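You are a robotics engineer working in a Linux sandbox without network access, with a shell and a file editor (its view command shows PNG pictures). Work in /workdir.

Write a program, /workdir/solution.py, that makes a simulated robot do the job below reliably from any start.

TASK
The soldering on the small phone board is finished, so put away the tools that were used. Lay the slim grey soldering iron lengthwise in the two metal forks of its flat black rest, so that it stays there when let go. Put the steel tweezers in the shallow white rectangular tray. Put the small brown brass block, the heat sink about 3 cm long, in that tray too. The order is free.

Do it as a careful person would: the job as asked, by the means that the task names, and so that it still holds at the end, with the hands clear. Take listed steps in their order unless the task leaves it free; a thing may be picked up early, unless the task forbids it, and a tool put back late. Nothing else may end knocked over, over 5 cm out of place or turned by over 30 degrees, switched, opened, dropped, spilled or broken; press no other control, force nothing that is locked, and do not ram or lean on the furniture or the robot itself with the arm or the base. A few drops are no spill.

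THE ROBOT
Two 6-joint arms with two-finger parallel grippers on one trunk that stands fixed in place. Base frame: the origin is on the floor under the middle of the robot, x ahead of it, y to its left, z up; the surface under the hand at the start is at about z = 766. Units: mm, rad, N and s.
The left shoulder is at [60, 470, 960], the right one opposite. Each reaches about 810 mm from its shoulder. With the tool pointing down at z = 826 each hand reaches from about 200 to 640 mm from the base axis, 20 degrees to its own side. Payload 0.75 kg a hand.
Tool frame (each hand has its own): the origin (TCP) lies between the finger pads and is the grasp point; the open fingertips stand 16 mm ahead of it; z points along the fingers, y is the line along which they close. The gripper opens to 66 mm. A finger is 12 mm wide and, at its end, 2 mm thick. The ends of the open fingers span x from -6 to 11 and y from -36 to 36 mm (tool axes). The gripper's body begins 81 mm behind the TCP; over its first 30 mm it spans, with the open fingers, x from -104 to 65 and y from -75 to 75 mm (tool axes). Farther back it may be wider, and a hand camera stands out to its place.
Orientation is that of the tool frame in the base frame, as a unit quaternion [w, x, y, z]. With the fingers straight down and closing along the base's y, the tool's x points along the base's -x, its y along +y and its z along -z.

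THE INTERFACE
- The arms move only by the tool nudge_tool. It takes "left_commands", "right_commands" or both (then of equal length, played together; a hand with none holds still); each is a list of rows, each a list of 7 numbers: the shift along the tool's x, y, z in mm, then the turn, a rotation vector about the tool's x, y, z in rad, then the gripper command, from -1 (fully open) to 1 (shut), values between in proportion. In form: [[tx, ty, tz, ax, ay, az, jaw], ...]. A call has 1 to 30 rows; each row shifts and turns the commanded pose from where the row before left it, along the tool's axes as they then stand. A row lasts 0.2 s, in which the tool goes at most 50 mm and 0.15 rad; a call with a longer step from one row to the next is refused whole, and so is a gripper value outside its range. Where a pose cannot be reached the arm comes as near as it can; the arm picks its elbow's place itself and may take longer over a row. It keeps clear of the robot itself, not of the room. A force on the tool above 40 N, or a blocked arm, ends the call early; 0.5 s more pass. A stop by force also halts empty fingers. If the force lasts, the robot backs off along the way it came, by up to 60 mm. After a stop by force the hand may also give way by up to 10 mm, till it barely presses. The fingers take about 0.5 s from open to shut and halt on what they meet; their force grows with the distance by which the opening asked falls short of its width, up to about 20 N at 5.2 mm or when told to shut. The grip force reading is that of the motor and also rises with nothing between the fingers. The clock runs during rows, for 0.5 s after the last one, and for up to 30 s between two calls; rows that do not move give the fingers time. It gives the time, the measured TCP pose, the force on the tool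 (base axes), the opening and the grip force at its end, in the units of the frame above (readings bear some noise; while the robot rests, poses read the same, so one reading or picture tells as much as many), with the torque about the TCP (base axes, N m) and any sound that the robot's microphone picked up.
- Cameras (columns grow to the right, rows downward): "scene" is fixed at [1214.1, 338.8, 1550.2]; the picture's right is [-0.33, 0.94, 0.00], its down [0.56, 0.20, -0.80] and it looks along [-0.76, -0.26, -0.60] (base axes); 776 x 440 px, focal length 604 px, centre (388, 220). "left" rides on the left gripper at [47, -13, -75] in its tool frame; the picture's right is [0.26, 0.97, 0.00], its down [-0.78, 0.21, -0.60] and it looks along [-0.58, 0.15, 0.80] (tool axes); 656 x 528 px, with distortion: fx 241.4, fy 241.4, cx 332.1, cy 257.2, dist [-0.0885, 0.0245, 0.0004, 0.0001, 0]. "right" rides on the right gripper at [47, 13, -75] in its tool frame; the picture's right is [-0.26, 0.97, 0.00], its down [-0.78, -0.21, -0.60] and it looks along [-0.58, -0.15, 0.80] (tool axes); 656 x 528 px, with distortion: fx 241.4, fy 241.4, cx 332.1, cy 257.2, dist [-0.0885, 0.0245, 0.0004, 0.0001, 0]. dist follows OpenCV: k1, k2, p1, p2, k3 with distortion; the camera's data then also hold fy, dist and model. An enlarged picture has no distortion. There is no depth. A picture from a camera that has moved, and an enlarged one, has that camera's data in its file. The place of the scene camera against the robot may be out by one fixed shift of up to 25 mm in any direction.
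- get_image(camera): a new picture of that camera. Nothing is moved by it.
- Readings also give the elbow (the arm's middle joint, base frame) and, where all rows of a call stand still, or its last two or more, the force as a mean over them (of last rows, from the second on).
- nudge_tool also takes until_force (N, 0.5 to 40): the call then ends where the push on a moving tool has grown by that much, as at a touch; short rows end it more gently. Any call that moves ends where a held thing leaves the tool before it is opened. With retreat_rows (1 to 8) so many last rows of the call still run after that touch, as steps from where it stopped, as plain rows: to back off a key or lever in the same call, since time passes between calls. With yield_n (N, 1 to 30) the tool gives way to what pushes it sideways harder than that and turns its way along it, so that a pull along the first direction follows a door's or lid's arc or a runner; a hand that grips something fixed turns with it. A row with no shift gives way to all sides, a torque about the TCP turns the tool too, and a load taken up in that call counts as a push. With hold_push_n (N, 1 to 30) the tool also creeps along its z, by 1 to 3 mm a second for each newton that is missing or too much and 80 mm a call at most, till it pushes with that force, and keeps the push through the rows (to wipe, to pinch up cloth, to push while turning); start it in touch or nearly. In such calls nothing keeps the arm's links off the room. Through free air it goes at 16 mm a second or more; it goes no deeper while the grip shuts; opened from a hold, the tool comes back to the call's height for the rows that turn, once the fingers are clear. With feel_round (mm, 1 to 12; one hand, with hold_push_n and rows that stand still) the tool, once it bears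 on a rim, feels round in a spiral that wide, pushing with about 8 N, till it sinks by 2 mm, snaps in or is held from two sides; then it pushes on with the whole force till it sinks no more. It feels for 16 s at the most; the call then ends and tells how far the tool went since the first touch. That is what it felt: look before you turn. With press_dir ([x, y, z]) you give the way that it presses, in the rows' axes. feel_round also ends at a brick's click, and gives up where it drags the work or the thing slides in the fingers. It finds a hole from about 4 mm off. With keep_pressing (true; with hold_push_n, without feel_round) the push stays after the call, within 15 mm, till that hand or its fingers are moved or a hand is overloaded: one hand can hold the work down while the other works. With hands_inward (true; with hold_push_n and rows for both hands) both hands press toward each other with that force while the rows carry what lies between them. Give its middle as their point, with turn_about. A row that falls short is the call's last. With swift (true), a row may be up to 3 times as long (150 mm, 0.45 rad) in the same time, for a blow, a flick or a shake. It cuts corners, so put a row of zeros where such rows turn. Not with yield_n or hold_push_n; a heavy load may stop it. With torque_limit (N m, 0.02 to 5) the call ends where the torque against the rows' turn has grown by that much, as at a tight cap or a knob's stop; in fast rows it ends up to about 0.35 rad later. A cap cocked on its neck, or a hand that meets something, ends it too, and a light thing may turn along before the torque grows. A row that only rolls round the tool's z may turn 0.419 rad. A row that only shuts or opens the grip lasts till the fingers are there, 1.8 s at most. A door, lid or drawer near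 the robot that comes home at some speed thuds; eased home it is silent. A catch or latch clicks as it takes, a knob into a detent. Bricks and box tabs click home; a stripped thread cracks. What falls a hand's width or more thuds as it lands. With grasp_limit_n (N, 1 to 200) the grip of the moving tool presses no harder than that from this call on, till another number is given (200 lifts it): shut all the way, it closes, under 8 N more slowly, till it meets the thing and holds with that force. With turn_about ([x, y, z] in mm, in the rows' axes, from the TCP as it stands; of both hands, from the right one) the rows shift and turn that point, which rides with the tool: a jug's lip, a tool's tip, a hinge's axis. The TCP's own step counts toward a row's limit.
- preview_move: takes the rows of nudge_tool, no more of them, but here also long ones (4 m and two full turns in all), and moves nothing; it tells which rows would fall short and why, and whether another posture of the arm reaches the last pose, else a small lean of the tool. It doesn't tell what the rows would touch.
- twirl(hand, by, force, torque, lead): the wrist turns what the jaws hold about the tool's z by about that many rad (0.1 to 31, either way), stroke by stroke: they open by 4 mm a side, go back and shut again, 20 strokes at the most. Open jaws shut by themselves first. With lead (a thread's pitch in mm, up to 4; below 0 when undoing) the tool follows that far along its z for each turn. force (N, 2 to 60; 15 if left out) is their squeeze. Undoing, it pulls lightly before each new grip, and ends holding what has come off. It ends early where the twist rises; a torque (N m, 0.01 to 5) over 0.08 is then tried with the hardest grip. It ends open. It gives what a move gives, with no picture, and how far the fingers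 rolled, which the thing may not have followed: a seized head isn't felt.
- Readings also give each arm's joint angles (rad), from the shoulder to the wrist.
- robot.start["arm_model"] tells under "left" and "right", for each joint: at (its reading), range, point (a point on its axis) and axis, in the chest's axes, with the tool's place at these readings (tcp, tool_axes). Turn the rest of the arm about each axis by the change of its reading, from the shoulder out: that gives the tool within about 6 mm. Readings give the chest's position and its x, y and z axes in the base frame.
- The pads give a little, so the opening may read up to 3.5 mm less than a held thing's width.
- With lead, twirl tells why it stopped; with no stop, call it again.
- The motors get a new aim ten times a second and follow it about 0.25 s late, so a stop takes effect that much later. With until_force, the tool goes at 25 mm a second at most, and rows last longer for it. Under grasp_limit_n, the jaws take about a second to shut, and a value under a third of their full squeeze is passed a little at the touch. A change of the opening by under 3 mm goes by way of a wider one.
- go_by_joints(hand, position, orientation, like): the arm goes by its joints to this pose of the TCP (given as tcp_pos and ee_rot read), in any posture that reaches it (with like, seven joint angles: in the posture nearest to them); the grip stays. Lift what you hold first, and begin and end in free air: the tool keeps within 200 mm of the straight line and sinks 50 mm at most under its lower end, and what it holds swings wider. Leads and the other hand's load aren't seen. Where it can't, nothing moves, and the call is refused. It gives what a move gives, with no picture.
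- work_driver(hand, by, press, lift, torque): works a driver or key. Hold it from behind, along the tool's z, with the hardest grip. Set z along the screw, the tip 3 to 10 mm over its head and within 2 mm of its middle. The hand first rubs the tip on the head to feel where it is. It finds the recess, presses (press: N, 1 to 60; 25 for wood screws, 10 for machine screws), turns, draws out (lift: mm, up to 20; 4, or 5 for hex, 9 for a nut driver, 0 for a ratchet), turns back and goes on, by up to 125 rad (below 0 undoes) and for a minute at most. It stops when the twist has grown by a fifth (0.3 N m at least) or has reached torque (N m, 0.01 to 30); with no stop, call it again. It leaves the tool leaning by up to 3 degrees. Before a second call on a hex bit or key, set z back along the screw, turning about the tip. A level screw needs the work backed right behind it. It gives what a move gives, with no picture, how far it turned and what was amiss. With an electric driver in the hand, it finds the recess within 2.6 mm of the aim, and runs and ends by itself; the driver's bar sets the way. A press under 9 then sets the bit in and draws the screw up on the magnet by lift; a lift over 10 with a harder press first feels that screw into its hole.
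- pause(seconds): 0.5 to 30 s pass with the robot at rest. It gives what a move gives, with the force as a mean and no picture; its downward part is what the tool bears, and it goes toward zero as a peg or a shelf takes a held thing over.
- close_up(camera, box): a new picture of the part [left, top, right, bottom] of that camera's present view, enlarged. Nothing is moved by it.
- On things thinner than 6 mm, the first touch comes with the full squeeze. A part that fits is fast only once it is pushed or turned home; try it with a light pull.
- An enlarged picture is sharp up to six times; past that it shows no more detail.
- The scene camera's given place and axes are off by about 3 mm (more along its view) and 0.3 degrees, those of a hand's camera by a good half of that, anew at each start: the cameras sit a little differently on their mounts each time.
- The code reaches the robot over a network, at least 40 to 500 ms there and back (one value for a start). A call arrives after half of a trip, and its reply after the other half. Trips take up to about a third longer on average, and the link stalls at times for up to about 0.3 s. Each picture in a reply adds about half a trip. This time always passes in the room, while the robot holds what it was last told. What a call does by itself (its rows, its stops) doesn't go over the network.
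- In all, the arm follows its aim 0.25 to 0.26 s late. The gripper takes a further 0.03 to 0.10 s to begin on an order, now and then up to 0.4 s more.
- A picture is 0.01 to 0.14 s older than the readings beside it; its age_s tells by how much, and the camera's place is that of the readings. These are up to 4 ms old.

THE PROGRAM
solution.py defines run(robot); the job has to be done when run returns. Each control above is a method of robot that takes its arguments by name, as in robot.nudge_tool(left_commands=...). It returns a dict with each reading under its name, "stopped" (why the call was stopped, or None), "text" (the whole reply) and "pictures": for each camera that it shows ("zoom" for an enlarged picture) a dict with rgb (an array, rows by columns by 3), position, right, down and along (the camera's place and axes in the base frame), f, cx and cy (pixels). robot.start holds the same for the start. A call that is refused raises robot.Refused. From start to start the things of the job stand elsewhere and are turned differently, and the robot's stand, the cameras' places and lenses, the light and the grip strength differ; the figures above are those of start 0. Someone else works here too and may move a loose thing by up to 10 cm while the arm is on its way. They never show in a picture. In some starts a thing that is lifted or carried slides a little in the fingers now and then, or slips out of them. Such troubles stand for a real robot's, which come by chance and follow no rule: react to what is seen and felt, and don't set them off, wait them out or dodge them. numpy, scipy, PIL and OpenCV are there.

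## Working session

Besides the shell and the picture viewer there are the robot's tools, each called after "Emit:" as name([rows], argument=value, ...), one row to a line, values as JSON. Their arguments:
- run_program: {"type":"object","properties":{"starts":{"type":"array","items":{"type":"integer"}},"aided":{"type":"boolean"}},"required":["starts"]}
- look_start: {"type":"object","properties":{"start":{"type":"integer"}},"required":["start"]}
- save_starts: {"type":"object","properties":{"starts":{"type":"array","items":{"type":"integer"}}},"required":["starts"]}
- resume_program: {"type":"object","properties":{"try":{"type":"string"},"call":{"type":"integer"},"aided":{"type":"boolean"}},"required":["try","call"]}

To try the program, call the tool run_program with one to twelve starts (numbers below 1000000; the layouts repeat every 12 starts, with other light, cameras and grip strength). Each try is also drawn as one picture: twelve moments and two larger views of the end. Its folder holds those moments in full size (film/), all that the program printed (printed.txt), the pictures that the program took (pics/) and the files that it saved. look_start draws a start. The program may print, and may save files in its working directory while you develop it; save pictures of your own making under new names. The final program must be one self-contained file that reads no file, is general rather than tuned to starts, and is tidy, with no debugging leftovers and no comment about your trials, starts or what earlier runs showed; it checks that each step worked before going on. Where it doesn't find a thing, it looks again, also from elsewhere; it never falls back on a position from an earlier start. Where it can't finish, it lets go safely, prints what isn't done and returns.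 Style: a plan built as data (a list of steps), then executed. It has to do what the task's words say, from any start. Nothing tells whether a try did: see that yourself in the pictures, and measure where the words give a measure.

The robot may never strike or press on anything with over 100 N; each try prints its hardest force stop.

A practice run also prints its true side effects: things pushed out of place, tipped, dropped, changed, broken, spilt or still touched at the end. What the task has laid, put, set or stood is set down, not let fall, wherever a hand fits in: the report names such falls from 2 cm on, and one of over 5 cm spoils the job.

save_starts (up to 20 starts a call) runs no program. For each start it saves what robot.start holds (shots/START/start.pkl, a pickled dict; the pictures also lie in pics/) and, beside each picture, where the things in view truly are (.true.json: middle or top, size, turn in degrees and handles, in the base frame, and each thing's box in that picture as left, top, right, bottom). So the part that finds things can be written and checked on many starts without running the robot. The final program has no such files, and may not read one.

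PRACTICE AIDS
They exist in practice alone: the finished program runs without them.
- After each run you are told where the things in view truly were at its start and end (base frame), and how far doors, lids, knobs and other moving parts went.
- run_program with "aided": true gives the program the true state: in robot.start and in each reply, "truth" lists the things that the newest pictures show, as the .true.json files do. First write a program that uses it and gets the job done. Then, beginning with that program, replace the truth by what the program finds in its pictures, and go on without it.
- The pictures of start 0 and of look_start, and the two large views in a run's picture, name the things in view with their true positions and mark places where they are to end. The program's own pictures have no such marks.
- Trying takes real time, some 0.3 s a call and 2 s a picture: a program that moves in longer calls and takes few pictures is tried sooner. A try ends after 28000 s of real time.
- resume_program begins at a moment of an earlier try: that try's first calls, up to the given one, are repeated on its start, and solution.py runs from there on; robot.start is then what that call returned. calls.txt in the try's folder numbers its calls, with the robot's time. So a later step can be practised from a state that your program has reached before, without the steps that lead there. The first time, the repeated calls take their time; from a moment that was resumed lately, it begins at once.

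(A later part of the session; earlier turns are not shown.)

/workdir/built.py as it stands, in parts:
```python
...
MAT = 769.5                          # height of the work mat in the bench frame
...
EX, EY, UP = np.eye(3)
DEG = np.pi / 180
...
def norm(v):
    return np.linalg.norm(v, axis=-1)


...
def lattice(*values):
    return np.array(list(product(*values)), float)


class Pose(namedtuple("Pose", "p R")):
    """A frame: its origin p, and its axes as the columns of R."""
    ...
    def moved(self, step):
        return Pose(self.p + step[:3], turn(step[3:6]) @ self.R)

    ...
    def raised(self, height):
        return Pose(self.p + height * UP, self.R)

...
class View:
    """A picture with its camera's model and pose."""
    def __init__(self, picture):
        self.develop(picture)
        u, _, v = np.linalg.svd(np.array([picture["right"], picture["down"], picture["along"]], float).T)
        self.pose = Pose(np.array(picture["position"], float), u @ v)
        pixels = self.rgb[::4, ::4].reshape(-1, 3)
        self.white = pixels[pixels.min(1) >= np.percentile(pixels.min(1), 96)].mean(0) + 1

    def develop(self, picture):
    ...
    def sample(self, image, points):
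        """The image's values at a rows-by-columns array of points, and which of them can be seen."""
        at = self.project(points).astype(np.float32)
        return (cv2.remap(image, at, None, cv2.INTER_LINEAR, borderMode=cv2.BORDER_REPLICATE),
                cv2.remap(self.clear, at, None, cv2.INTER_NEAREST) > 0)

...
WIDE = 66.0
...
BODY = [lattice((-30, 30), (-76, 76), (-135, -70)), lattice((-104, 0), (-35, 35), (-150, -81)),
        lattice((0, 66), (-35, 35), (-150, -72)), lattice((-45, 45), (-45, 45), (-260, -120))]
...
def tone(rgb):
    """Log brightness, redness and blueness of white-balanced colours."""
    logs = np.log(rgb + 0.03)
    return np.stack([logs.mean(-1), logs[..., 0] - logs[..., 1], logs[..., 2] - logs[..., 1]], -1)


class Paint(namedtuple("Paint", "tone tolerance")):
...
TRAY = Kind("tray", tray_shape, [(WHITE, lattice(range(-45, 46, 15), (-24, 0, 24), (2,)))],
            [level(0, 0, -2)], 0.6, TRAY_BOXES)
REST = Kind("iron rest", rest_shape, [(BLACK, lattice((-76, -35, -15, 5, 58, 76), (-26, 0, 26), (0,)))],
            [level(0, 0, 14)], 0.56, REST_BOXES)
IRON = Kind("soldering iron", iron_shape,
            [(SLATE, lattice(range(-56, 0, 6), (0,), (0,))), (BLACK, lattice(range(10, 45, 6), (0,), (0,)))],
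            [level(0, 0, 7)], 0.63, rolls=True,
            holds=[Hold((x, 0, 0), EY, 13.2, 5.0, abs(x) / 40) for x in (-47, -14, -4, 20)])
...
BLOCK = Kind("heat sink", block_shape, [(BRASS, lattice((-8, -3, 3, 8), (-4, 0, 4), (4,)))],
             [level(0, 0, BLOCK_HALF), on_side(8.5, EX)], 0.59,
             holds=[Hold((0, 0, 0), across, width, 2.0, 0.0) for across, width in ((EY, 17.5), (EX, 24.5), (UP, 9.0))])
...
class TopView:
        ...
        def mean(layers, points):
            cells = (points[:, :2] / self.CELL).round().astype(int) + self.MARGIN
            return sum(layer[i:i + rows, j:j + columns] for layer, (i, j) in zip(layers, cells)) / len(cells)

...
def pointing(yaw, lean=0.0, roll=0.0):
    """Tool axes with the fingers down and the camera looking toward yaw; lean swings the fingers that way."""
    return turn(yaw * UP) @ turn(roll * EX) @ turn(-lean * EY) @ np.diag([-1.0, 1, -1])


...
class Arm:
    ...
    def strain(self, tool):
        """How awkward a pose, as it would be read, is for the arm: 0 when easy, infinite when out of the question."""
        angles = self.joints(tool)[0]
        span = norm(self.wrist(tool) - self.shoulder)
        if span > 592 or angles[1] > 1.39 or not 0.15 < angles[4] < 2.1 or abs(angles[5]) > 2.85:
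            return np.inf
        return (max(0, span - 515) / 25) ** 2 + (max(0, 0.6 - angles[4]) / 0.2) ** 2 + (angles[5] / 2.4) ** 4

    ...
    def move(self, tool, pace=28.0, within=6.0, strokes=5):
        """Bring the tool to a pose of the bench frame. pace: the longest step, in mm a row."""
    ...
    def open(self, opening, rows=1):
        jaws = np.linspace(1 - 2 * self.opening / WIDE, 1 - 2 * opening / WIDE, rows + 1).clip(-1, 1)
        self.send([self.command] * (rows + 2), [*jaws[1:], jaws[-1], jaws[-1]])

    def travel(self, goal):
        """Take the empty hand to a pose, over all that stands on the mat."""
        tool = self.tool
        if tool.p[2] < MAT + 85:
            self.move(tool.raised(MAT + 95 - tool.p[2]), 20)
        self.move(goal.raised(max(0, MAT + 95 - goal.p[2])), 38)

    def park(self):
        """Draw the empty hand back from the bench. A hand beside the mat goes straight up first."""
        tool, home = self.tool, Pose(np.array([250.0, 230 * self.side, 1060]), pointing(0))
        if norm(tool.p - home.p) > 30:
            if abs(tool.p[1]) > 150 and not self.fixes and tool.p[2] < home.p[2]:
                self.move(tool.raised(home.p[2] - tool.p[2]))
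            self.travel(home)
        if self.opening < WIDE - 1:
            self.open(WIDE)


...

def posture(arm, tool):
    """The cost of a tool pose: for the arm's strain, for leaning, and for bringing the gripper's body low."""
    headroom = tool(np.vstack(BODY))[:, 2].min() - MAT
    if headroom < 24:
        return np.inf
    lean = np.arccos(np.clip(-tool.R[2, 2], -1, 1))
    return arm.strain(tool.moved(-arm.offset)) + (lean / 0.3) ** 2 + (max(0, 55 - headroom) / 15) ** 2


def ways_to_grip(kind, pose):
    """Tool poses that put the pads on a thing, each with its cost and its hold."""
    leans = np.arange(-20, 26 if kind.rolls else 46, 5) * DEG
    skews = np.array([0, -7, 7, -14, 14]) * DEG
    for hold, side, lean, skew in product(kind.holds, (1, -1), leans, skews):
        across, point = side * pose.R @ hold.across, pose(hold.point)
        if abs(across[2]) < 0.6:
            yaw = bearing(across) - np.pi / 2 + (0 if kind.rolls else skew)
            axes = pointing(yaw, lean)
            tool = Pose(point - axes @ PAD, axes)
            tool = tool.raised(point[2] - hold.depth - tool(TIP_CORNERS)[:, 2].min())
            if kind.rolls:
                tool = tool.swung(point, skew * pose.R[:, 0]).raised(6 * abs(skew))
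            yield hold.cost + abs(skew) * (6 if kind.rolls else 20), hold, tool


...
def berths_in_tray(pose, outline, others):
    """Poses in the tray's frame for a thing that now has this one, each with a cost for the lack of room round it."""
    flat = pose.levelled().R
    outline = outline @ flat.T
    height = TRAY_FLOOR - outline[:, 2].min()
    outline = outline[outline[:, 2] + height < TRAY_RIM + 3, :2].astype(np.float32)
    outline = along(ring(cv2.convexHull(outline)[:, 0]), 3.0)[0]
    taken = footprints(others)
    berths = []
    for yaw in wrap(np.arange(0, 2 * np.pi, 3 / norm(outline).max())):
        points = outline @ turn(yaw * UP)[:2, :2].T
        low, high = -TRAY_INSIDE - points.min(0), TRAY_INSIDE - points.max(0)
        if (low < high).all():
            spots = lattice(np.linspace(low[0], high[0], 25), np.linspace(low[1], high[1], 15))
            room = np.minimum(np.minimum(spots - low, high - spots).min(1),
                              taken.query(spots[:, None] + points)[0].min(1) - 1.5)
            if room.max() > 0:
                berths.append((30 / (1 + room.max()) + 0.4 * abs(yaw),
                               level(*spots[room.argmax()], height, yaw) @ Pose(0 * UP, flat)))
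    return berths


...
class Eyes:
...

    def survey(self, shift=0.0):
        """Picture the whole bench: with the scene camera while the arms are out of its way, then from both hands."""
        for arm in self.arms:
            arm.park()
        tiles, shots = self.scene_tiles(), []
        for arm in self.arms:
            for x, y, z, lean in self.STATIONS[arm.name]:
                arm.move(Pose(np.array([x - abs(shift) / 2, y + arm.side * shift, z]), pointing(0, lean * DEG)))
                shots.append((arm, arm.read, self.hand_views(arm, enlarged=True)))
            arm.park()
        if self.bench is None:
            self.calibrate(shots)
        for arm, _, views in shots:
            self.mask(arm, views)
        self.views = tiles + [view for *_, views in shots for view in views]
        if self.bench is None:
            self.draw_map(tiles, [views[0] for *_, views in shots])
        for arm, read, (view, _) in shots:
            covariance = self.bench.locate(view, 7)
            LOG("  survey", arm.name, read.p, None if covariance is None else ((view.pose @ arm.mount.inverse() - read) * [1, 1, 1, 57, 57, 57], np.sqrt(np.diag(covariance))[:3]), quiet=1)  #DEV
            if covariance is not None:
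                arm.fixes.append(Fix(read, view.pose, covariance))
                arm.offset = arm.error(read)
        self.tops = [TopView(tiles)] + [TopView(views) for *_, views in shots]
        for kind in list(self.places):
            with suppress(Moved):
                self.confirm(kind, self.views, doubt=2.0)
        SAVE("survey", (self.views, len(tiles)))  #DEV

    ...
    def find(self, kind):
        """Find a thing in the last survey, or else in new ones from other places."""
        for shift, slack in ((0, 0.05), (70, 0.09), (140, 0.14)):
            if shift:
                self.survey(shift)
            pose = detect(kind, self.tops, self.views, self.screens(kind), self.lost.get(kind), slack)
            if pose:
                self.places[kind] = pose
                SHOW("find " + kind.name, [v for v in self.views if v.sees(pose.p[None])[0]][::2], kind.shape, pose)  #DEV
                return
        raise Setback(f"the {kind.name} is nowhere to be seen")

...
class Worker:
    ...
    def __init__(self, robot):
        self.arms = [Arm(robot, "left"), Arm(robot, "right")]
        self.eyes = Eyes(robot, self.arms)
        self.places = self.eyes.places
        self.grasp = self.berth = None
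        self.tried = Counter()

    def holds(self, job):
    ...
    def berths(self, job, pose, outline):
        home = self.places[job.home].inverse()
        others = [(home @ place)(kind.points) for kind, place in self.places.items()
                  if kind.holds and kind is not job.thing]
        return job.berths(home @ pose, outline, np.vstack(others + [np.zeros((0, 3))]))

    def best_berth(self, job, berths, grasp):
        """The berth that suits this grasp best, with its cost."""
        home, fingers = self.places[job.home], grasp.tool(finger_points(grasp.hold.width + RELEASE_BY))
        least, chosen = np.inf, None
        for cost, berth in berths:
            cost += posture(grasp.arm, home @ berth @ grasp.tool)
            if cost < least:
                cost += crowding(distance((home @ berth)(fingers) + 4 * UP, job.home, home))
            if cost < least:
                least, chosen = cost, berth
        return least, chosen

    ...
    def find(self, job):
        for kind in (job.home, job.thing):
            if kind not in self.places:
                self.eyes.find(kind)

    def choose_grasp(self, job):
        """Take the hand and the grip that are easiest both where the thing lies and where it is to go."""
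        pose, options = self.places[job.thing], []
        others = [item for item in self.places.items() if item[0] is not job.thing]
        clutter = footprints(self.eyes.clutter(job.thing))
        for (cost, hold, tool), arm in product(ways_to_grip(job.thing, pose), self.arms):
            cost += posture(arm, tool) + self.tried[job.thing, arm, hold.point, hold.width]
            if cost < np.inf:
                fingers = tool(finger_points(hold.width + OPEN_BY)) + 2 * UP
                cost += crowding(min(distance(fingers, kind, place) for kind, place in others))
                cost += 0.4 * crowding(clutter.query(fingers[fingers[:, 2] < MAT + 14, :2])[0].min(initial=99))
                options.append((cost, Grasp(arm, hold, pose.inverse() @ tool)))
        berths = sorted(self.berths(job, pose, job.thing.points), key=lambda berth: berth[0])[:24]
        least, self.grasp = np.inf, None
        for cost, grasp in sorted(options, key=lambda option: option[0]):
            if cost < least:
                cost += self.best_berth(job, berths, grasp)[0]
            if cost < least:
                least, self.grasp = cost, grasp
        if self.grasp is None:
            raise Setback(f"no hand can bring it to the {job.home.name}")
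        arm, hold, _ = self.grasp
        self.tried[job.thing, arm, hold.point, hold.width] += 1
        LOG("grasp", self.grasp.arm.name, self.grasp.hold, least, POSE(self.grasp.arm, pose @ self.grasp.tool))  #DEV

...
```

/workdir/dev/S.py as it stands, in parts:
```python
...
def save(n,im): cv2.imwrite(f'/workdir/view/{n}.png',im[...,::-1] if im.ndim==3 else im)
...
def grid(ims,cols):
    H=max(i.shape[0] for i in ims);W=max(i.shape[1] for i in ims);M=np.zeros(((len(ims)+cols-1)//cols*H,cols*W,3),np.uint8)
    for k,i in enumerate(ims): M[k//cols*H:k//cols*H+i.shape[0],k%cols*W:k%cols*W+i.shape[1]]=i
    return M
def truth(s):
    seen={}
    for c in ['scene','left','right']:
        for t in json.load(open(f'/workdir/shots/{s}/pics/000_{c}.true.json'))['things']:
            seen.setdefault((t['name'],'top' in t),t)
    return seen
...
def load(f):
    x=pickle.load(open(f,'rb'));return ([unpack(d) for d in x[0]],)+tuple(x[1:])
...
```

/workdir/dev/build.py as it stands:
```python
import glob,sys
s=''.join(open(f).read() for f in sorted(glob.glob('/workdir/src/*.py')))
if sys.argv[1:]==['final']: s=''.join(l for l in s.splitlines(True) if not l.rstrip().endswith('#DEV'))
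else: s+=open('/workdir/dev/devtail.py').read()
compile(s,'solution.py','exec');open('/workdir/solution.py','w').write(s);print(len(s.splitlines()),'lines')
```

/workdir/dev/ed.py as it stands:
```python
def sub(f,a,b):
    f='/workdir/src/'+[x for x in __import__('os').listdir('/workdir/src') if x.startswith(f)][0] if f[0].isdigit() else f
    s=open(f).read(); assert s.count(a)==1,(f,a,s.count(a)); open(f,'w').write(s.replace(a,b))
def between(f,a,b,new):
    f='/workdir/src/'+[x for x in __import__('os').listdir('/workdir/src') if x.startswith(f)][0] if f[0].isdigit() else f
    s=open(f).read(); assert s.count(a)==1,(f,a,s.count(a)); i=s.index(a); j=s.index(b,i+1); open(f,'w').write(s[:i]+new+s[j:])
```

View /workdir/view/a.png

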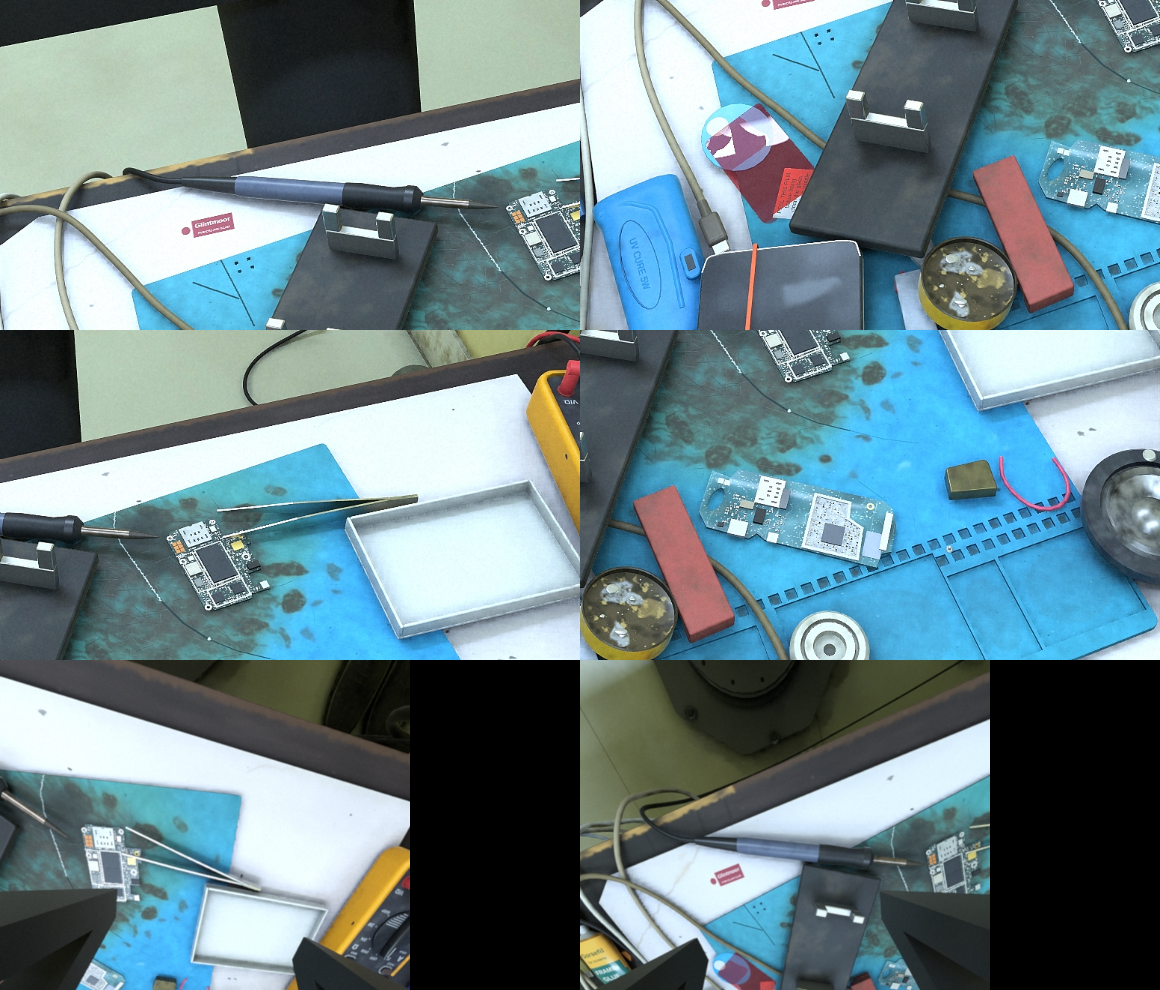

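```bash
cd /workdir && ls shots | wc -l && cat > dev/t31.py <<'E'
from S import *
def white2(rgb):
    px=cv2.blur(rgb,(3,3))[::3,::3].reshape(-1,3).astype(float)+1
    level=np.percentile(px.mean(1),98)
    greys=px[(px.max(1)<235)&(px.min(1)>0.72*px.max(1))&(px.min(1)>30)]
    return level*np.median(greys/greys.mean(1,keepdims=True),0)
def white3(rgb):
    px=cv2.blur(rgb,(3,3))[::3,::3].reshape(-1,3).astype(float)+1
    level=np.percentile(px.mean(1),98)
    px=px[px.max(1)<240]
    g=px[px.min(1)>=np.percentile(px.min(1),97)].mean(0)
    return level*g/g.mean()
R=[]
for s in sorted(map(int,os.listdir('shots'))):
    st=pickle.load(open(f'shots/{s}/start.pkl','rb')); T=truth(s)
    t=T[('iron rest',False)]
    v=View(st['pictures']['scene'])
    pose=level(*t['centre'][:2],786,(t['yaw']+90)*DEG)
    rgb,seen=v.sample(v.rgb,pose(lattice((-35,-15,5,58),(-15,0,15),(0,)))[None])
    r=np.concatenate([np.median(tone(rgb[seen]/w),0) for w in (v.white,white2(v.rgb),white3(v.rgb))]); R.append(r)
    if abs(r[1]+.02)>.05 or abs(r[2])>.05: print(s,r,v.white)
R=np.array(R); print(R.mean(0),R.std(0)*10,R.min(0),R.max(0),sep='\n')
E
python3 dev/t31.py
```

```text
20Traceback (most recent call last):
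  File "/workdir/dev/t31.py", line 16, in <module>
    t=T[('iron rest',False)]
      ~^^^^^^^^^^^^^^^^^^^^^
KeyError: ('iron rest', False)
```

Emit:
save_starts(starts=[31,37,38,39,40,41,42,43,44,45,46,47,48,49,50,51,52,53,54,55])

```text
shots/31: start.pkl, pics/000_scene.true.json, pics/000_right.true.json, pics/000_left.true.json
shots/37: start.pkl, pics/000_scene.true.json, pics/000_right.true.json, pics/000_left.true.json
shots/38: start.pkl, pics/000_scene.true.json, pics/000_right.true.json, pics/000_left.true.json
shots/39: start.pkl, pics/000_scene.true.json, pics/000_right.true.json, pics/000_left.true.json
shots/40: start.pkl, pics/000_scene.true.json, pics/000_right.true.json, pics/000_left.true.json
shots/41: start.pkl, pics/000_scene.true.json, pics/000_right.true.json, pics/000_left.true.json
shots/42: start.pkl, pics/000_scene.true.json, pics/000_right.true.json, pics/000_left.true.json
shots/43: start.pkl, pics/000_scene.true.json, pics/000_right.true.json, pics/000_left.true.json
shots/44: start.pkl, pics/000_scene.true.json, pics/000_right.true.json, pics/000_left.true.json
shots/45: start.pkl, pics/000_scene.true.json, pics/000_right.true.json, pics/000_left.true.json
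shots/46: start.pkl, pics/000_scene.true.json, pics/000_right.true.json, pics/000_left.true.json
shots/47: start.pkl, pics/000_scene.true.json, pics/000_right.true.json, pics/000_left.true.json
shots/48: start.pkl, pics/000_scene.true.json, pics/000_right.true.json, pics/000_left.true.json
shots/49: start.pkl, pics/000_scene.true.json, pics/000_right.true.json, pics/000_left.true.json
shots/50: start.pkl, pics/000_scene.true.json, pics/000_right.true.json, pics/000_left.true.json
shots/51: start.pkl, pics/000_scene.true.json, pics/000_right.true.json, pics/000_left.true.json
shots/52: start.pkl, pics/000_scene.true.json, pics/000_right.true.json, pics/000_left.true.json
shots/53: start.pkl, pics/000_scene.true.json, pics/000_right.true.json, pics/000_left.true.json
shots/54: start.pkl, pics/000_scene.true.json, pics/000_right.true.json, pics/000_left.true.json
shots/55: start.pkl, pics/000_scene.true.json, pics/000_right.true.json, pics/000_left.true.json
```

Emit:
save_starts(starts=[56,57,58,59,60,61,62,63,64,65,66,67,68,69,70,71,72,73,74,75])

```text
shots/56: start.pkl, pics/000_scene.true.json, pics/000_right.true.json, pics/000_left.true.json
shots/57: start.pkl, pics/000_scene.true.json, pics/000_right.true.json, pics/000_left.true.json
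shots/58: start.pkl, pics/000_scene.true.json, pics/000_right.true.json, pics/000_left.true.json
shots/59: start.pkl, pics/000_scene.true.json, pics/000_right.true.json, pics/000_left.true.json
shots/60: start.pkl, pics/000_scene.true.json, pics/000_right.true.json, pics/000_left.true.json
shots/61: start.pkl, pics/000_scene.true.json, pics/000_right.true.json, pics/000_left.true.json
shots/62: start.pkl, pics/000_scene.true.json, pics/000_right.true.json, pics/000_left.true.json
shots/63: start.pkl, pics/000_scene.true.json, pics/000_right.true.json, pics/000_left.true.json
shots/64: start.pkl, pics/000_scene.true.json, pics/000_right.true.json, pics/000_left.true.json
shots/65: start.pkl, pics/000_scene.true.json, pics/000_right.true.json, pics/000_left.true.json
shots/66: start.pkl, pics/000_scene.true.json, pics/000_right.true.json, pics/000_left.true.json
shots/67: start.pkl, pics/000_scene.true.json, pics/000_right.true.json, pics/000_left.true.json
shots/68: start.pkl, pics/000_scene.true.json, pics/000_right.true.json, pics/000_left.true.json
shots/69: start.pkl, pics/000_scene.true.json, pics/000_right.true.json, pics/000_left.true.json
shots/70: start.pkl, pics/000_scene.true.json, pics/000_right.true.json, pics/000_left.true.json
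shots/71: start.pkl, pics/000_scene.true.json, pics/000_right.true.json, pics/000_left.true.json
shots/72: start.pkl, pics/000_scene.true.json, pics/000_right.true.json, pics/000_left.true.json
shots/73: start.pkl, pics/000_scene.true.json, pics/000_right.true.json, pics/000_left.true.json
shots/74: start.pkl, pics/000_scene.true.json, pics/000_right.true.json, pics/000_left.true.json
shots/75: start.pkl, pics/000_scene.true.json, pics/000_right.true.json, pics/000_left.true.json
```

```bash
cd /workdir && python3 - <<'E'
s=open('dev/t31.py').read()
s=s.replace("t=T[('iron rest',False)]","t=T.get(('iron rest',True))\n    if not t: print(s,'no rest');continue").replace("level(*t['centre'][:2],786,(t['yaw']+90)*DEG)","level(t['top'][0]+11,t['top'][1]-6,786,(t['yaw']+180)*DEG)")
s+='''
ims=[]
for s in sorted(map(int,os.listdir('shots')))[20:]:
    st=pickle.load(open(f'shots/{s}/start.pkl','rb')); im=cv2.resize(st['pictures']['scene']['rgb'],(300,170),interpolation=cv2.INTER_AREA); cv2.putText(im,str(s),(3,14),0,.5,(255,0,0),2); ims.append(im)
save('a',grid(ims,5))
'''
open('dev/t31.py','w').write(s)
E
python3 dev/t31.py
```

```text
19 [-0.95 -0.01  0.05 -0.95 -0.03  0.05 -0.95  0.    0.08] [241.61 252.95 251.43]
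31 [-0.96 -0.12  0.08 -0.96 -0.03  0.06 -0.96 -0.05  0.12] [251.27 255.28 255.27]
69 [-1.21 -0.01 -0.06 -1.2  -0.03  0.02 -1.2  -0.02 -0.05] [237.19 244.79 244.48]
[-1.14 -0.02 -0.01 -1.13 -0.02  0.03 -1.13 -0.02 -0.  ]
[1.06 0.19 0.24 1.06 0.11 0.17 1.06 0.14 0.28]
[-1.33 -0.12 -0.06 -1.31 -0.05 -0.   -1.31 -0.05 -0.05]
[-0.84  0.02  0.08 -0.82 -0.    0.07 -0.82  0.01  0.12]
```

View /workdir/view/a.png

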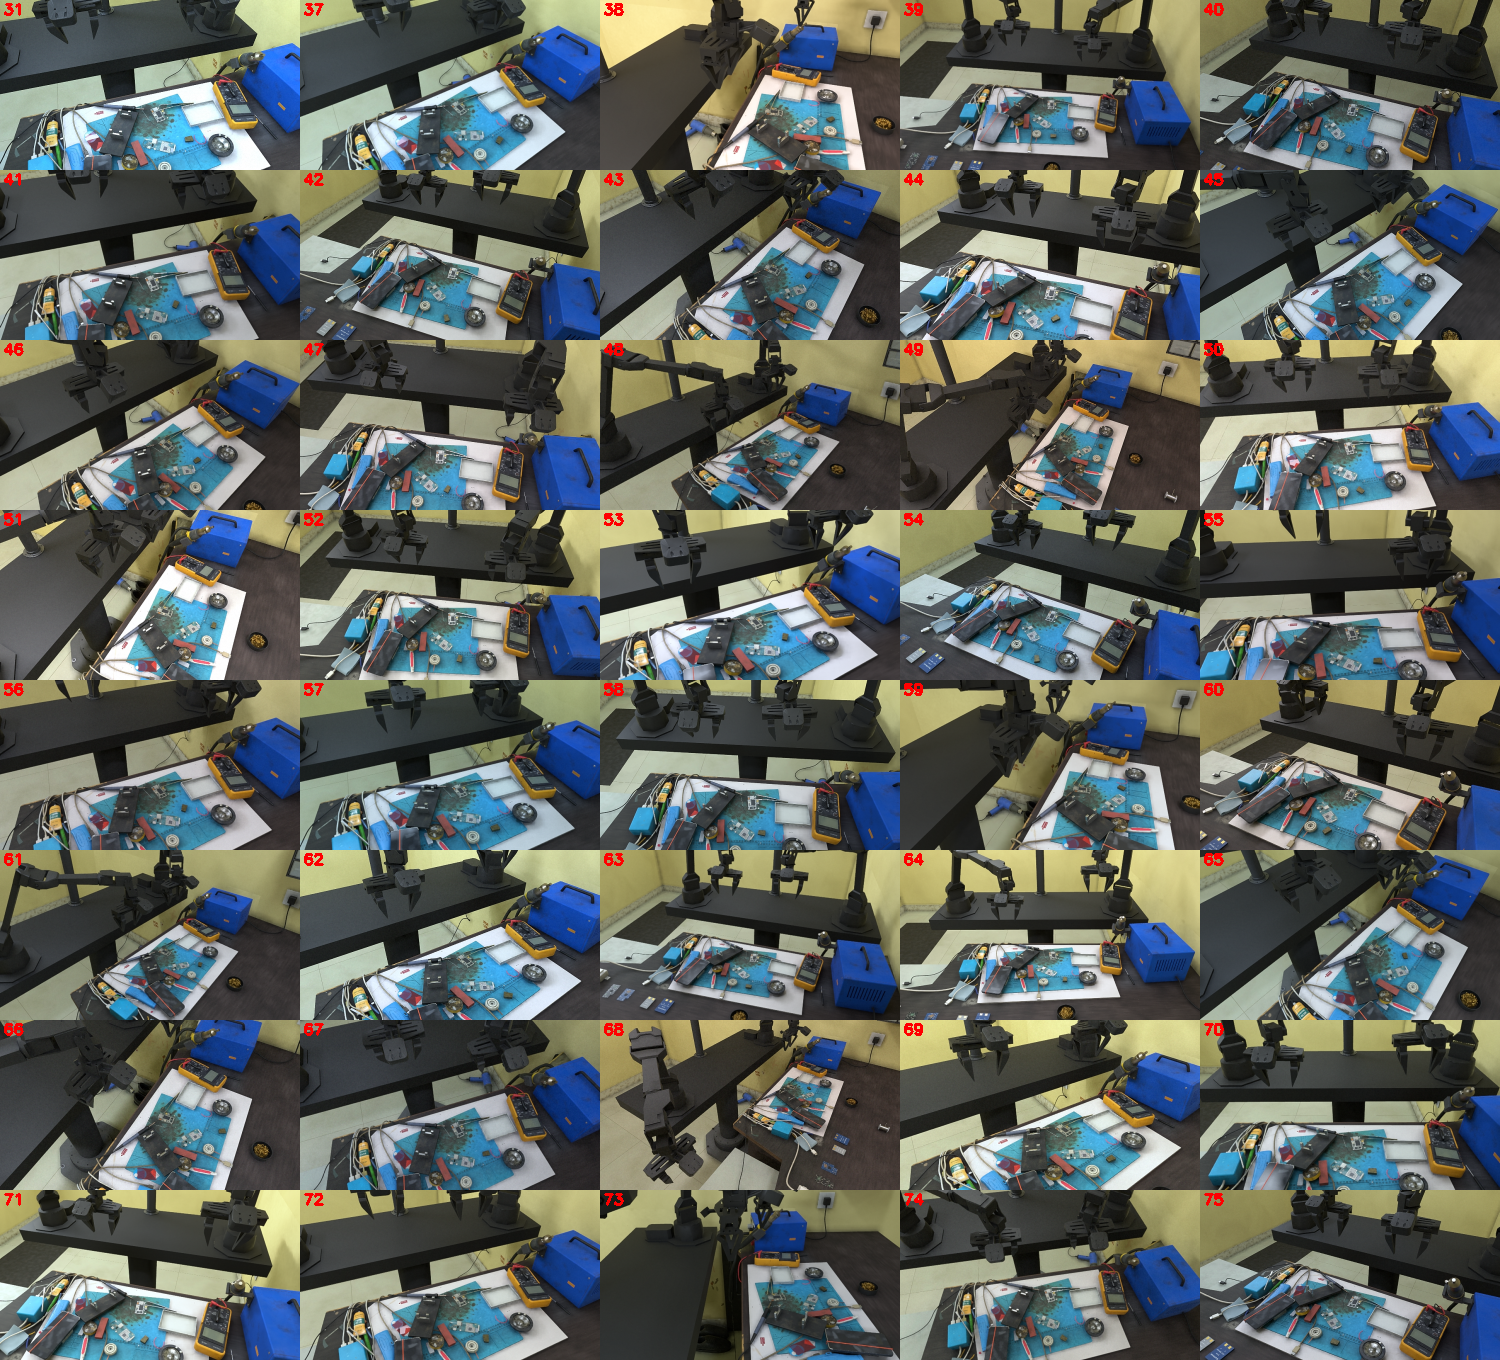

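```bash
cd /workdir && cat > dev/t32.py <<'E'
from S import *
def white2(rgb):
    px=cv2.blur(rgb,(3,3))[::3,::3].reshape(-1,3).astype(float)+1
    level=np.percentile(px.min(1),98)
    greys=px[(px.max(1)<235)&(px.min(1)>0.72*px.max(1))&(px.min(1)>30)]
    return level*np.median(greys/greys.mean(1,keepdims=True),0)
A={}
for s in (3,5,20,21,22,23,24,25,26,27,28,29,31,32,33,34,36):
    views,n,P=load(f'dev/sv/{s}.pkl')
    for i in range(n,len(views),2):
        w=white2(views[i].rgb); v=views[i+1]
        for kind,j in ((REST,0),(IRON,0),(IRON,1),(BLOCK,0),(TRAY,0)):
            rgb,seen=v.sample(v.rgb,Pose(*P[kind.name])(kind.paints[j][1])[None])
            if seen.mean()>.5: A.setdefault((kind.name,j),[]).append(np.r_[np.median(tone(rgb[seen]/v.white),0),np.median(tone(rgb[seen]/w),0)])
for k,a in A.items(): a=np.array(a)*100; print(k,len(a),np.median(a,0).round(),a.std(0).round(1),a.min(0).round(),a.max(0).round(),sep='\n  ')
E
python3 dev/t32.py
```

```text
('tray', 0)
  31
  [-5. -2. -1. -2. -2. -0.]
  [10.   1.4  1.7 10.3  0.9  1.9]
  [-25.  -6.  -7. -24.  -4.  -1.]
  [16.  0.  4. 19. -1.  7.]
('iron rest', 0)
  31
  [-107.   -2.    1. -106.   -1.    5.]
  [11.9  2.   2.5 12.5  1.1  2.2]
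  [-125.   -9.   -5. -124.   -4.    2.]
  [-79.   1.   9. -77.   1.  11.]
('soldering iron', 0)
  21
  [-63.  -8.  16. -60.  -8.  22.]
  [8.6 2.1 2.2 9.  1.  1.6]
  [-83. -15.   9. -81. -10.  19.]
  [-52.  -5.  22. -49.  -6.  25.]
('soldering iron', 1)
  25
  [-123.   -4.    4. -121.   -3.    9.]
  [8.6 2.  2.3 9.  1.5 2.1]
  [-142.   -9.   -3. -140.   -6.    5.]
  [-110.    0.   12. -108.    0.   14.]
('heat sink', 0)
  19
  [-71.   6. -27. -68.   5. -27.]
  [18.3  2.   2.8 18.8  1.1  2.3]
  [-97.  -1. -35. -97.   3. -30.]
  [-28.   7. -21. -25.   6. -21.]
```

```bash
cd /workdir/dev && cat > e44.py <<'E'
from ed import *
sub('20','''        pixels = self.rgb[::4, ::4].reshape(-1, 3)
        self.white = pixels[pixels.min(1) >= np.percentile(pixels.min(1), 96)].mean(0) + 1
''','''        pixels = cv2.blur(self.rgb, (3, 3))[::3, ::3].reshape(-1, 3) + 1.0
        low, high = pixels.min(1), pixels.max(1)
        greys = np.vstack([pixels[(low > 30) & (low > 0.72 * high) & (high < 235)], np.ones(3)])
        self.white = np.percentile(low, 98) * np.median(greys / greys.mean(1, keepdims=True), 0)
''')
between('30','SLATE = ','STEEL = ','''SLATE = Paint((-0.62, -0.08, 0.21), (0.45, 0.11, 0.11))
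BLACK = Paint((-1.15, -0.02, 0.06), (0.45, 0.1, 0.13))
BRASS = Paint((-0.75, 0.05, -0.29), (0.55, 0.14, 0.17))
WHITE = Paint((-0.05, -0.02, 0.01), (0.35, 0.1, 0.12))
''')
sub('60','def survey(self, shift=0.0):','def survey(self, shift=(0, 0, 0)):')
sub('60','''            for x, y, z, lean in self.STATIONS[arm.name]:
                arm.move(Pose(np.array([x - abs(shift) / 2, y + arm.side * shift, z]), pointing(0, lean * DEG)))''','''            for *place, lean in self.STATIONS[arm.name]:
                arm.move(Pose(np.add(place, shift), pointing(0, lean * DEG)))''')
sub('60','''        for shift, slack in ((0, 0.05), (70, 0.09), (140, 0.14)):''','''        for shift, slack in ((None, 0.05), ((25, 25, -25), 0.09), ((-35, -70, 0), 0.14)):''')
between('55','def posture(','def ways_to_grip','''def posture(arm, tool, fence):
    """The cost of a tool pose: for the arm's strain, for leaning, and for a gripper's body that comes low,
    or near the fence, which is the y beyond which tall things stand."""
    body = tool(np.vstack(BODY))
    headroom, leeway = body[:, 2].min() - MAT, fence - body[:, 1].max()
    if headroom < 24 or leeway < 0:
        return np.inf
    lean = np.arccos(np.clip(-tool.R[2, 2], -1, 1))
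    return (arm.strain(tool.moved(-arm.offset)) + (lean / 0.3) ** 2 + (max(0, 55 - headroom) / 15) ** 2
            + (max(0, 25 - leeway) / 12) ** 2)


''')
sub('55','''            if room.max() > 0:
                berths.append((30 / (1 + room.max()) + 0.4 * abs(yaw),
                               level(*spots[room.argmax()], height, yaw) @ Pose(0 * UP, flat)))
''','''            for half in np.split(np.arange(len(spots)), 2):
                k = half[room[half].argmax()]
                if room[k] > 0:
                    berths.append((30 / (1 + room[k]) + 0.4 * abs(yaw),
                                   level(*spots[k], height, yaw) @ Pose(0 * UP, flat)))
''')
sub('55','np.linspace(low[0], high[0], 25), np.linspace(low[1], high[1], 15)','np.linspace(low[0], high[0], 24), np.linspace(low[1], high[1], 15)')
sub('60','''        self.tried = Counter()
''','''        self.tried, self.fence = Counter(), np.inf
''')
sub('60','posture(grasp.arm, home @ berth @ grasp.tool)','posture(grasp.arm, home @ berth @ grasp.tool, self.fence)')
sub('60','posture(arm, tool) +','posture(arm, tool, self.fence) +')
sub('60','''                self.eyes.find(kind)
''','''                self.eyes.find(kind)
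        if job.home is TRAY and self.fence == np.inf:
            self.fence = self.places[TRAY].p[1] + 120       # the hot-air wand rises just beyond the tray
''')
sub('60','berth[0])[:24]','berth[0])[:48]')
between('50','''        """Draw the empty hand back from the bench.''','''        if self.opening < WIDE - 1''','''        """Draw the empty hand back. It first leaves the bench's side: upward at the start, later inward."""
        tool, home = self.tool, Pose(np.array([250.0, 230 * self.side, 1060]), pointing(0))
        if norm(tool.p - home.p) > 30:
            outward = self.side * tool.p[1] - 150
            if outward > 0 and self.fixes:
                self.travel(Pose(tool.p - min(outward, 60) * self.side * EY, tool.R))
            elif outward > 0 and tool.p[2] < home.p[2]:
                self.move(tool.raised(home.p[2] - tool.p[2]))
            self.travel(home)
''')
E
python3 e44.py; cd ..; python3 dev/build.py;  grep -h "grasp \(left\|right\)\| berth [0-9]" runs/009_start*/log.txt | cut -c1-190
```

```text
1511 lines
22 30s grasp right ((-47 0 0) [0. 1. 0.] 13.2 5. 1.175) 1.281 [ 332.04 -136.79  783.83] yaw 67 z [ 0.  0. -1.] span 448 q [ 0.86  0.79  1.48  0.04  0.88 -0.26]
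42 88s berth 0.104 [-29.    0.   23.1] 0. [376.56 -85.28 815.49] yaw -27 z [-0.01  0.01 -1.  ] span 519 q [0.85 0.93 1.08 0.05 1.13 1.38]
64 129s grasp left ((0 0 0) [0. 1. 0.] 11. 2. 0.) 8.243 [388.34  85.57 788.57] yaw -98 z [ 0.  0. -1.] span 510 q [-0.82  0.95  1.14 -0.01  1.04  0.9 ]
87 171s berth 7.842 [ 2.47 -4.38  7.  ] 150.111 [445.38 160.73 787.34] yaw -119 z [-0.03 -0.03 -1.  ] span 505 q [-0.62  0.94  1.17 -0.06  1.04  1.51]
107 204s grasp left ((0 0 0) [1. 0. 0.] 24.5 2. 0.) 24.665 [588.04  48.38 789.33] yaw -8 z [ 0.57 -0.08 -0.82] span 586 q [-0.74  1.33  0.51  0.44  0.83 -0.8 ]
140 257s grasp left ((0 0 0) [1. 0. 0.] 24.5 2. 0.) 20.44 [590.85  88.27 789.47] yaw 5 z [ 0.5   0.05 -0.87] span 588 q [-0.7   1.33  0.48  0.43  0.99 -0.95]
166 306s berth 6.218 [29.54 16.24  6.5 ] 11.891 [424.29 191.   788.15] yaw 5 z [ 0.45 -0.01 -0.89] span 394 q [-0.74  0.71  1.73  0.74  0.45 -1.46]
63 157s grasp right ((-47 0 0) [0. 1. 0.] 13.2 5. 1.175) 2.101 [337.15 -69.5  784.26] yaw 65 z [-0.  0. -1.] span 494 q [ 0.95  0.92  1.23 -0.04  1.04 -0.26]
87 216s berth 0.931 [-29.    0.   23.1] 0. [386.51 -20.   812.3 ] yaw -29 z [ 0.16  0.22 -0.96] span 511 q [ 0.92  0.93  1.13 -0.03  0.86  1.35]
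107 262s grasp left ((0 0 0) [0. 1. 0.] 11. 2. 0.) 8.354 [398.86 150.45 788.67] yaw -98 z [ 0.01  0.09 -1.  ] span 482 q [-0.76  0.87  1.3   0.01  1.    0.86]
135 321s berth 8.729 [-2.99 -4.26  7.  ] 30.387 [452.21 225.4  790.42] yaw -59 z [-0.08  0.   -1.  ] span 482 q [-0.52  0.87  1.3  -0.12  1.02  0.5 ]
157 364s grasp left ((0 0 0) [0. 1. 0.] 17.5 2. 0.) 6.716 [534.02 149.79 788.14] yaw 84 z [-0.03 -0.26 -0.97] span 555 q [-0.49  1.12  0.83 -0.34  1.08 -1.87]
181 413s berth 4.244 [-34.71   9.31   6.5 ] -3.174 [463.49 269.2  785.32] yaw 83 z [-0.04 -0.29 -0.96] span 440 q [-0.31  0.79  1.52 -0.47  0.8  -1.51]
23 35s grasp right ((-47 0 0) [0. 1. 0.] 13.2 5. 1.175) 2.809 [392.15 -69.46 784.2 ] yaw 67 z [ 0.03  0.08 -1.  ] span 509 q [ 0.85  0.96  1.15  0.01  0.98 -0.34]
43 98s berth 1.555 [-29.    0.   23.1] 0. [433.69 -21.27 815.85] yaw -25 z [ 0.24  0.25 -0.94] span 522 q [ 0.87  0.96  1.06 -0.04  0.79  1.33]
62 138s grasp left ((0 0 0) [0. 1. 0.] 11. 2. 0.) 8.371 [449.08 152.54 788.13] yaw -98 z [ 0.  0. -1.] span 515 q [-0.69  0.97  1.11  0.01  1.06  1.  ]
87 188s berth 8.061 [-2.4   4.23  7.  ] -29.599 [506.36 229.03 789.02] yaw -119 z [-0.02 -0.07 -1.  ] span 514 q [-0.48  0.97  1.11 -0.07  1.04  1.63]
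106 224s grasp left ((0 0 0) [0. 1. 0.] 17.5 2. 0.) 7.734 [562.14 130.64 790.15] yaw -40 z [ 0.26 -0.22 -0.94] span 548 q [-0.59  1.11  0.88 -0.04  0.8   0.12]
135 274s grasp left ((0 0 0) [0. 1. 0.] 17.5 2. 0.) 9.818 [526.05  94.85 789.69] yaw -35 z [ 0.28 -0.2  -0.94] span 541 q [-0.69  1.08  0.94  0.04  0.78 -0.12]
160 324s berth 5.791 [-32.06 -13.91   6.67] 103.225 [487.51 261.13 787.84] yaw 14 z [ 0.35  0.01 -0.94] span 424 q [-0.55  0.75  1.59  0.39  0.52 -1.13]
23 31s grasp right ((-47 0 0) [0. 1. 0.] 13.2 5. 1.175) 1.729 [336.46 -71.68 783.9 ] yaw 65 z [-0. -0. -1.] span 485 q [ 0.94  0.89  1.29  0.03  0.94 -0.19]
47 101s berth 0.564 [-29.    0.   23.1] 0. [385.52 -20.78 813.35] yaw -29 z [ 0.11  0.1  -0.99] span 528 q [ 0.93  0.97  1.03 -0.    0.98  1.47]
66 138s grasp left ((0 0 0) [0. 1. 0.] 11. 2. 0.) 8.241 [397.78 148.48 788.29] yaw -97 z [ 0.  0. -1.] span 477 q [-0.77  0.86  1.33  0.03  0.95  0.94]
89 179s berth 8.171 [ 2.38 -4.77  7.  ] 150.701 [455.65 224.39 788.23] yaw -119 z [-0.03 -0.03 -1.  ] span 475 q [-0.55  0.85  1.34 -0.02  0.95  1.56]
108 210s grasp left ((0 0 0) [1. 0. 0.] 24.5 2. 0.) 13.437 [590.7  114.49 790.63] yaw -1 z [ 0.5  -0.01 -0.87] span 566 q [-0.7   1.21  0.73  0.47  0.82 -0.9 ]
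140 259s grasp left ((0 0 0) [1. 0. 0.] 24.5 2. 0.) 8.771 [582.19 162.5  790.32] yaw -4 z [ 0.34 -0.02 -0.94] span 554 q [-0.6   1.13  0.84  0.25  0.87 -0.64]
158 294s berth 3.886 [26.05 16.42  6.5 ] 176.808 [436.14 250.08 788.62] yaw -4 z [ 0.26 -0.07 -0.96] span 393 q [-0.58  0.67  1.73  0.21  0.49 -0.65]
23 31s grasp right ((-47 0 0) [0. 1. 0.] 13.2 5. 1.175) 1.283 [ 339.2  -112.75  783.62] yaw 67 z [-0.  0. -1.] span 446 q [ 0.89  0.79  1.49 -0.01  0.82 -0.25]
40 86s berth 0.109 [-29.    0.   23.1] 0. [383.68 -62.72 815.45] yaw -27 z [-0.01  0.01 -1.  ] span 513 q [0.88 0.91 1.12 0.01 1.06 1.39]
58 121s grasp left ((0 0 0) [0. 1. 0.] 11. 2. 0.) 8.401 [395.25 108.64 788.2 ] yaw -97 z [ 0.  0. -1.] span 512 q [-0.81  0.96  1.13 -0.07  1.06  0.92]
82 163s berth 7.972 [-2.5   4.25  7.  ] -29.68 [451.41 184.36 787.96] yaw -119 z [-0.03 -0.08 -1.  ] span 497 q [-0.58  0.91  1.22 -0.17  0.99  1.58]
102 196s grasp left ((0 0 0) [1. 0. 0.] 24.5 2. 0.) 11.037 [526.89  81.13 790.44] yaw -3 z [ 0.42 -0.02 -0.91] span 558 q [-0.77  1.15  0.8   0.3   0.89 -0.87]
127 238s berth 5.879 [-29.9  -18.41   6.5 ] 13.94 [430.64 215.39 788.08] yaw 14 z [ 0.41  0.05 -0.91] span 407 q [-0.73  0.72  1.67  0.56  0.56 -1.45]
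21 32s grasp right ((-47 0 0) [0. 1. 0.] 13.2 5. 1.175) 1.843 [330.94 -72.53 784.06] yaw 65 z [ 0. -0. -1.] span 489 q [ 0.95  0.9   1.26 -0.01  0.97 -0.26]
40 90s berth 0.674 [-29.    0.   23.1] 0. [379.04 -21.5  812.18] yaw -29 z [ 0.14  0.17 -0.98] span 517 q [ 0.94  0.94  1.1  -0.03  0.88  1.37]
57 125s grasp left ((0 0 0) [0. 1. 0.] 11. 2. 0.) 8.298 [391.95 147.58 788.32] yaw -97 z [ 0. -0. -1.] span 482 q [-0.73  0.87  1.3  -0.04  1.01  1.  ]
79 167s berth 8.121 [ 2.41 -4.21  7.  ] 150.101 [448.44 222.74 788.5 ] yaw -119 z [-0.01 -0.03 -1.  ] span 482 q [-0.52  0.87  1.3  -0.08  1.01  1.62]
98 204s grasp left ((0 0 0) [0. 1. 0.] 17.5 2. 0.) 13.817 [581.14  92.84 790.48] yaw -21 z [ 0.47 -0.18 -0.87] span 568 q [-0.64  1.21  0.71  0.18  0.77 -0.38]
120 241s berth 7.799 [35.86  9.67  6.5 ] -69.096 [433.74 258.44 789.5 ] yaw 21 z [ 0.49  0.14 -0.86] span 383 q [-0.66  0.69  1.77  0.88  0.58 -1.79]
```

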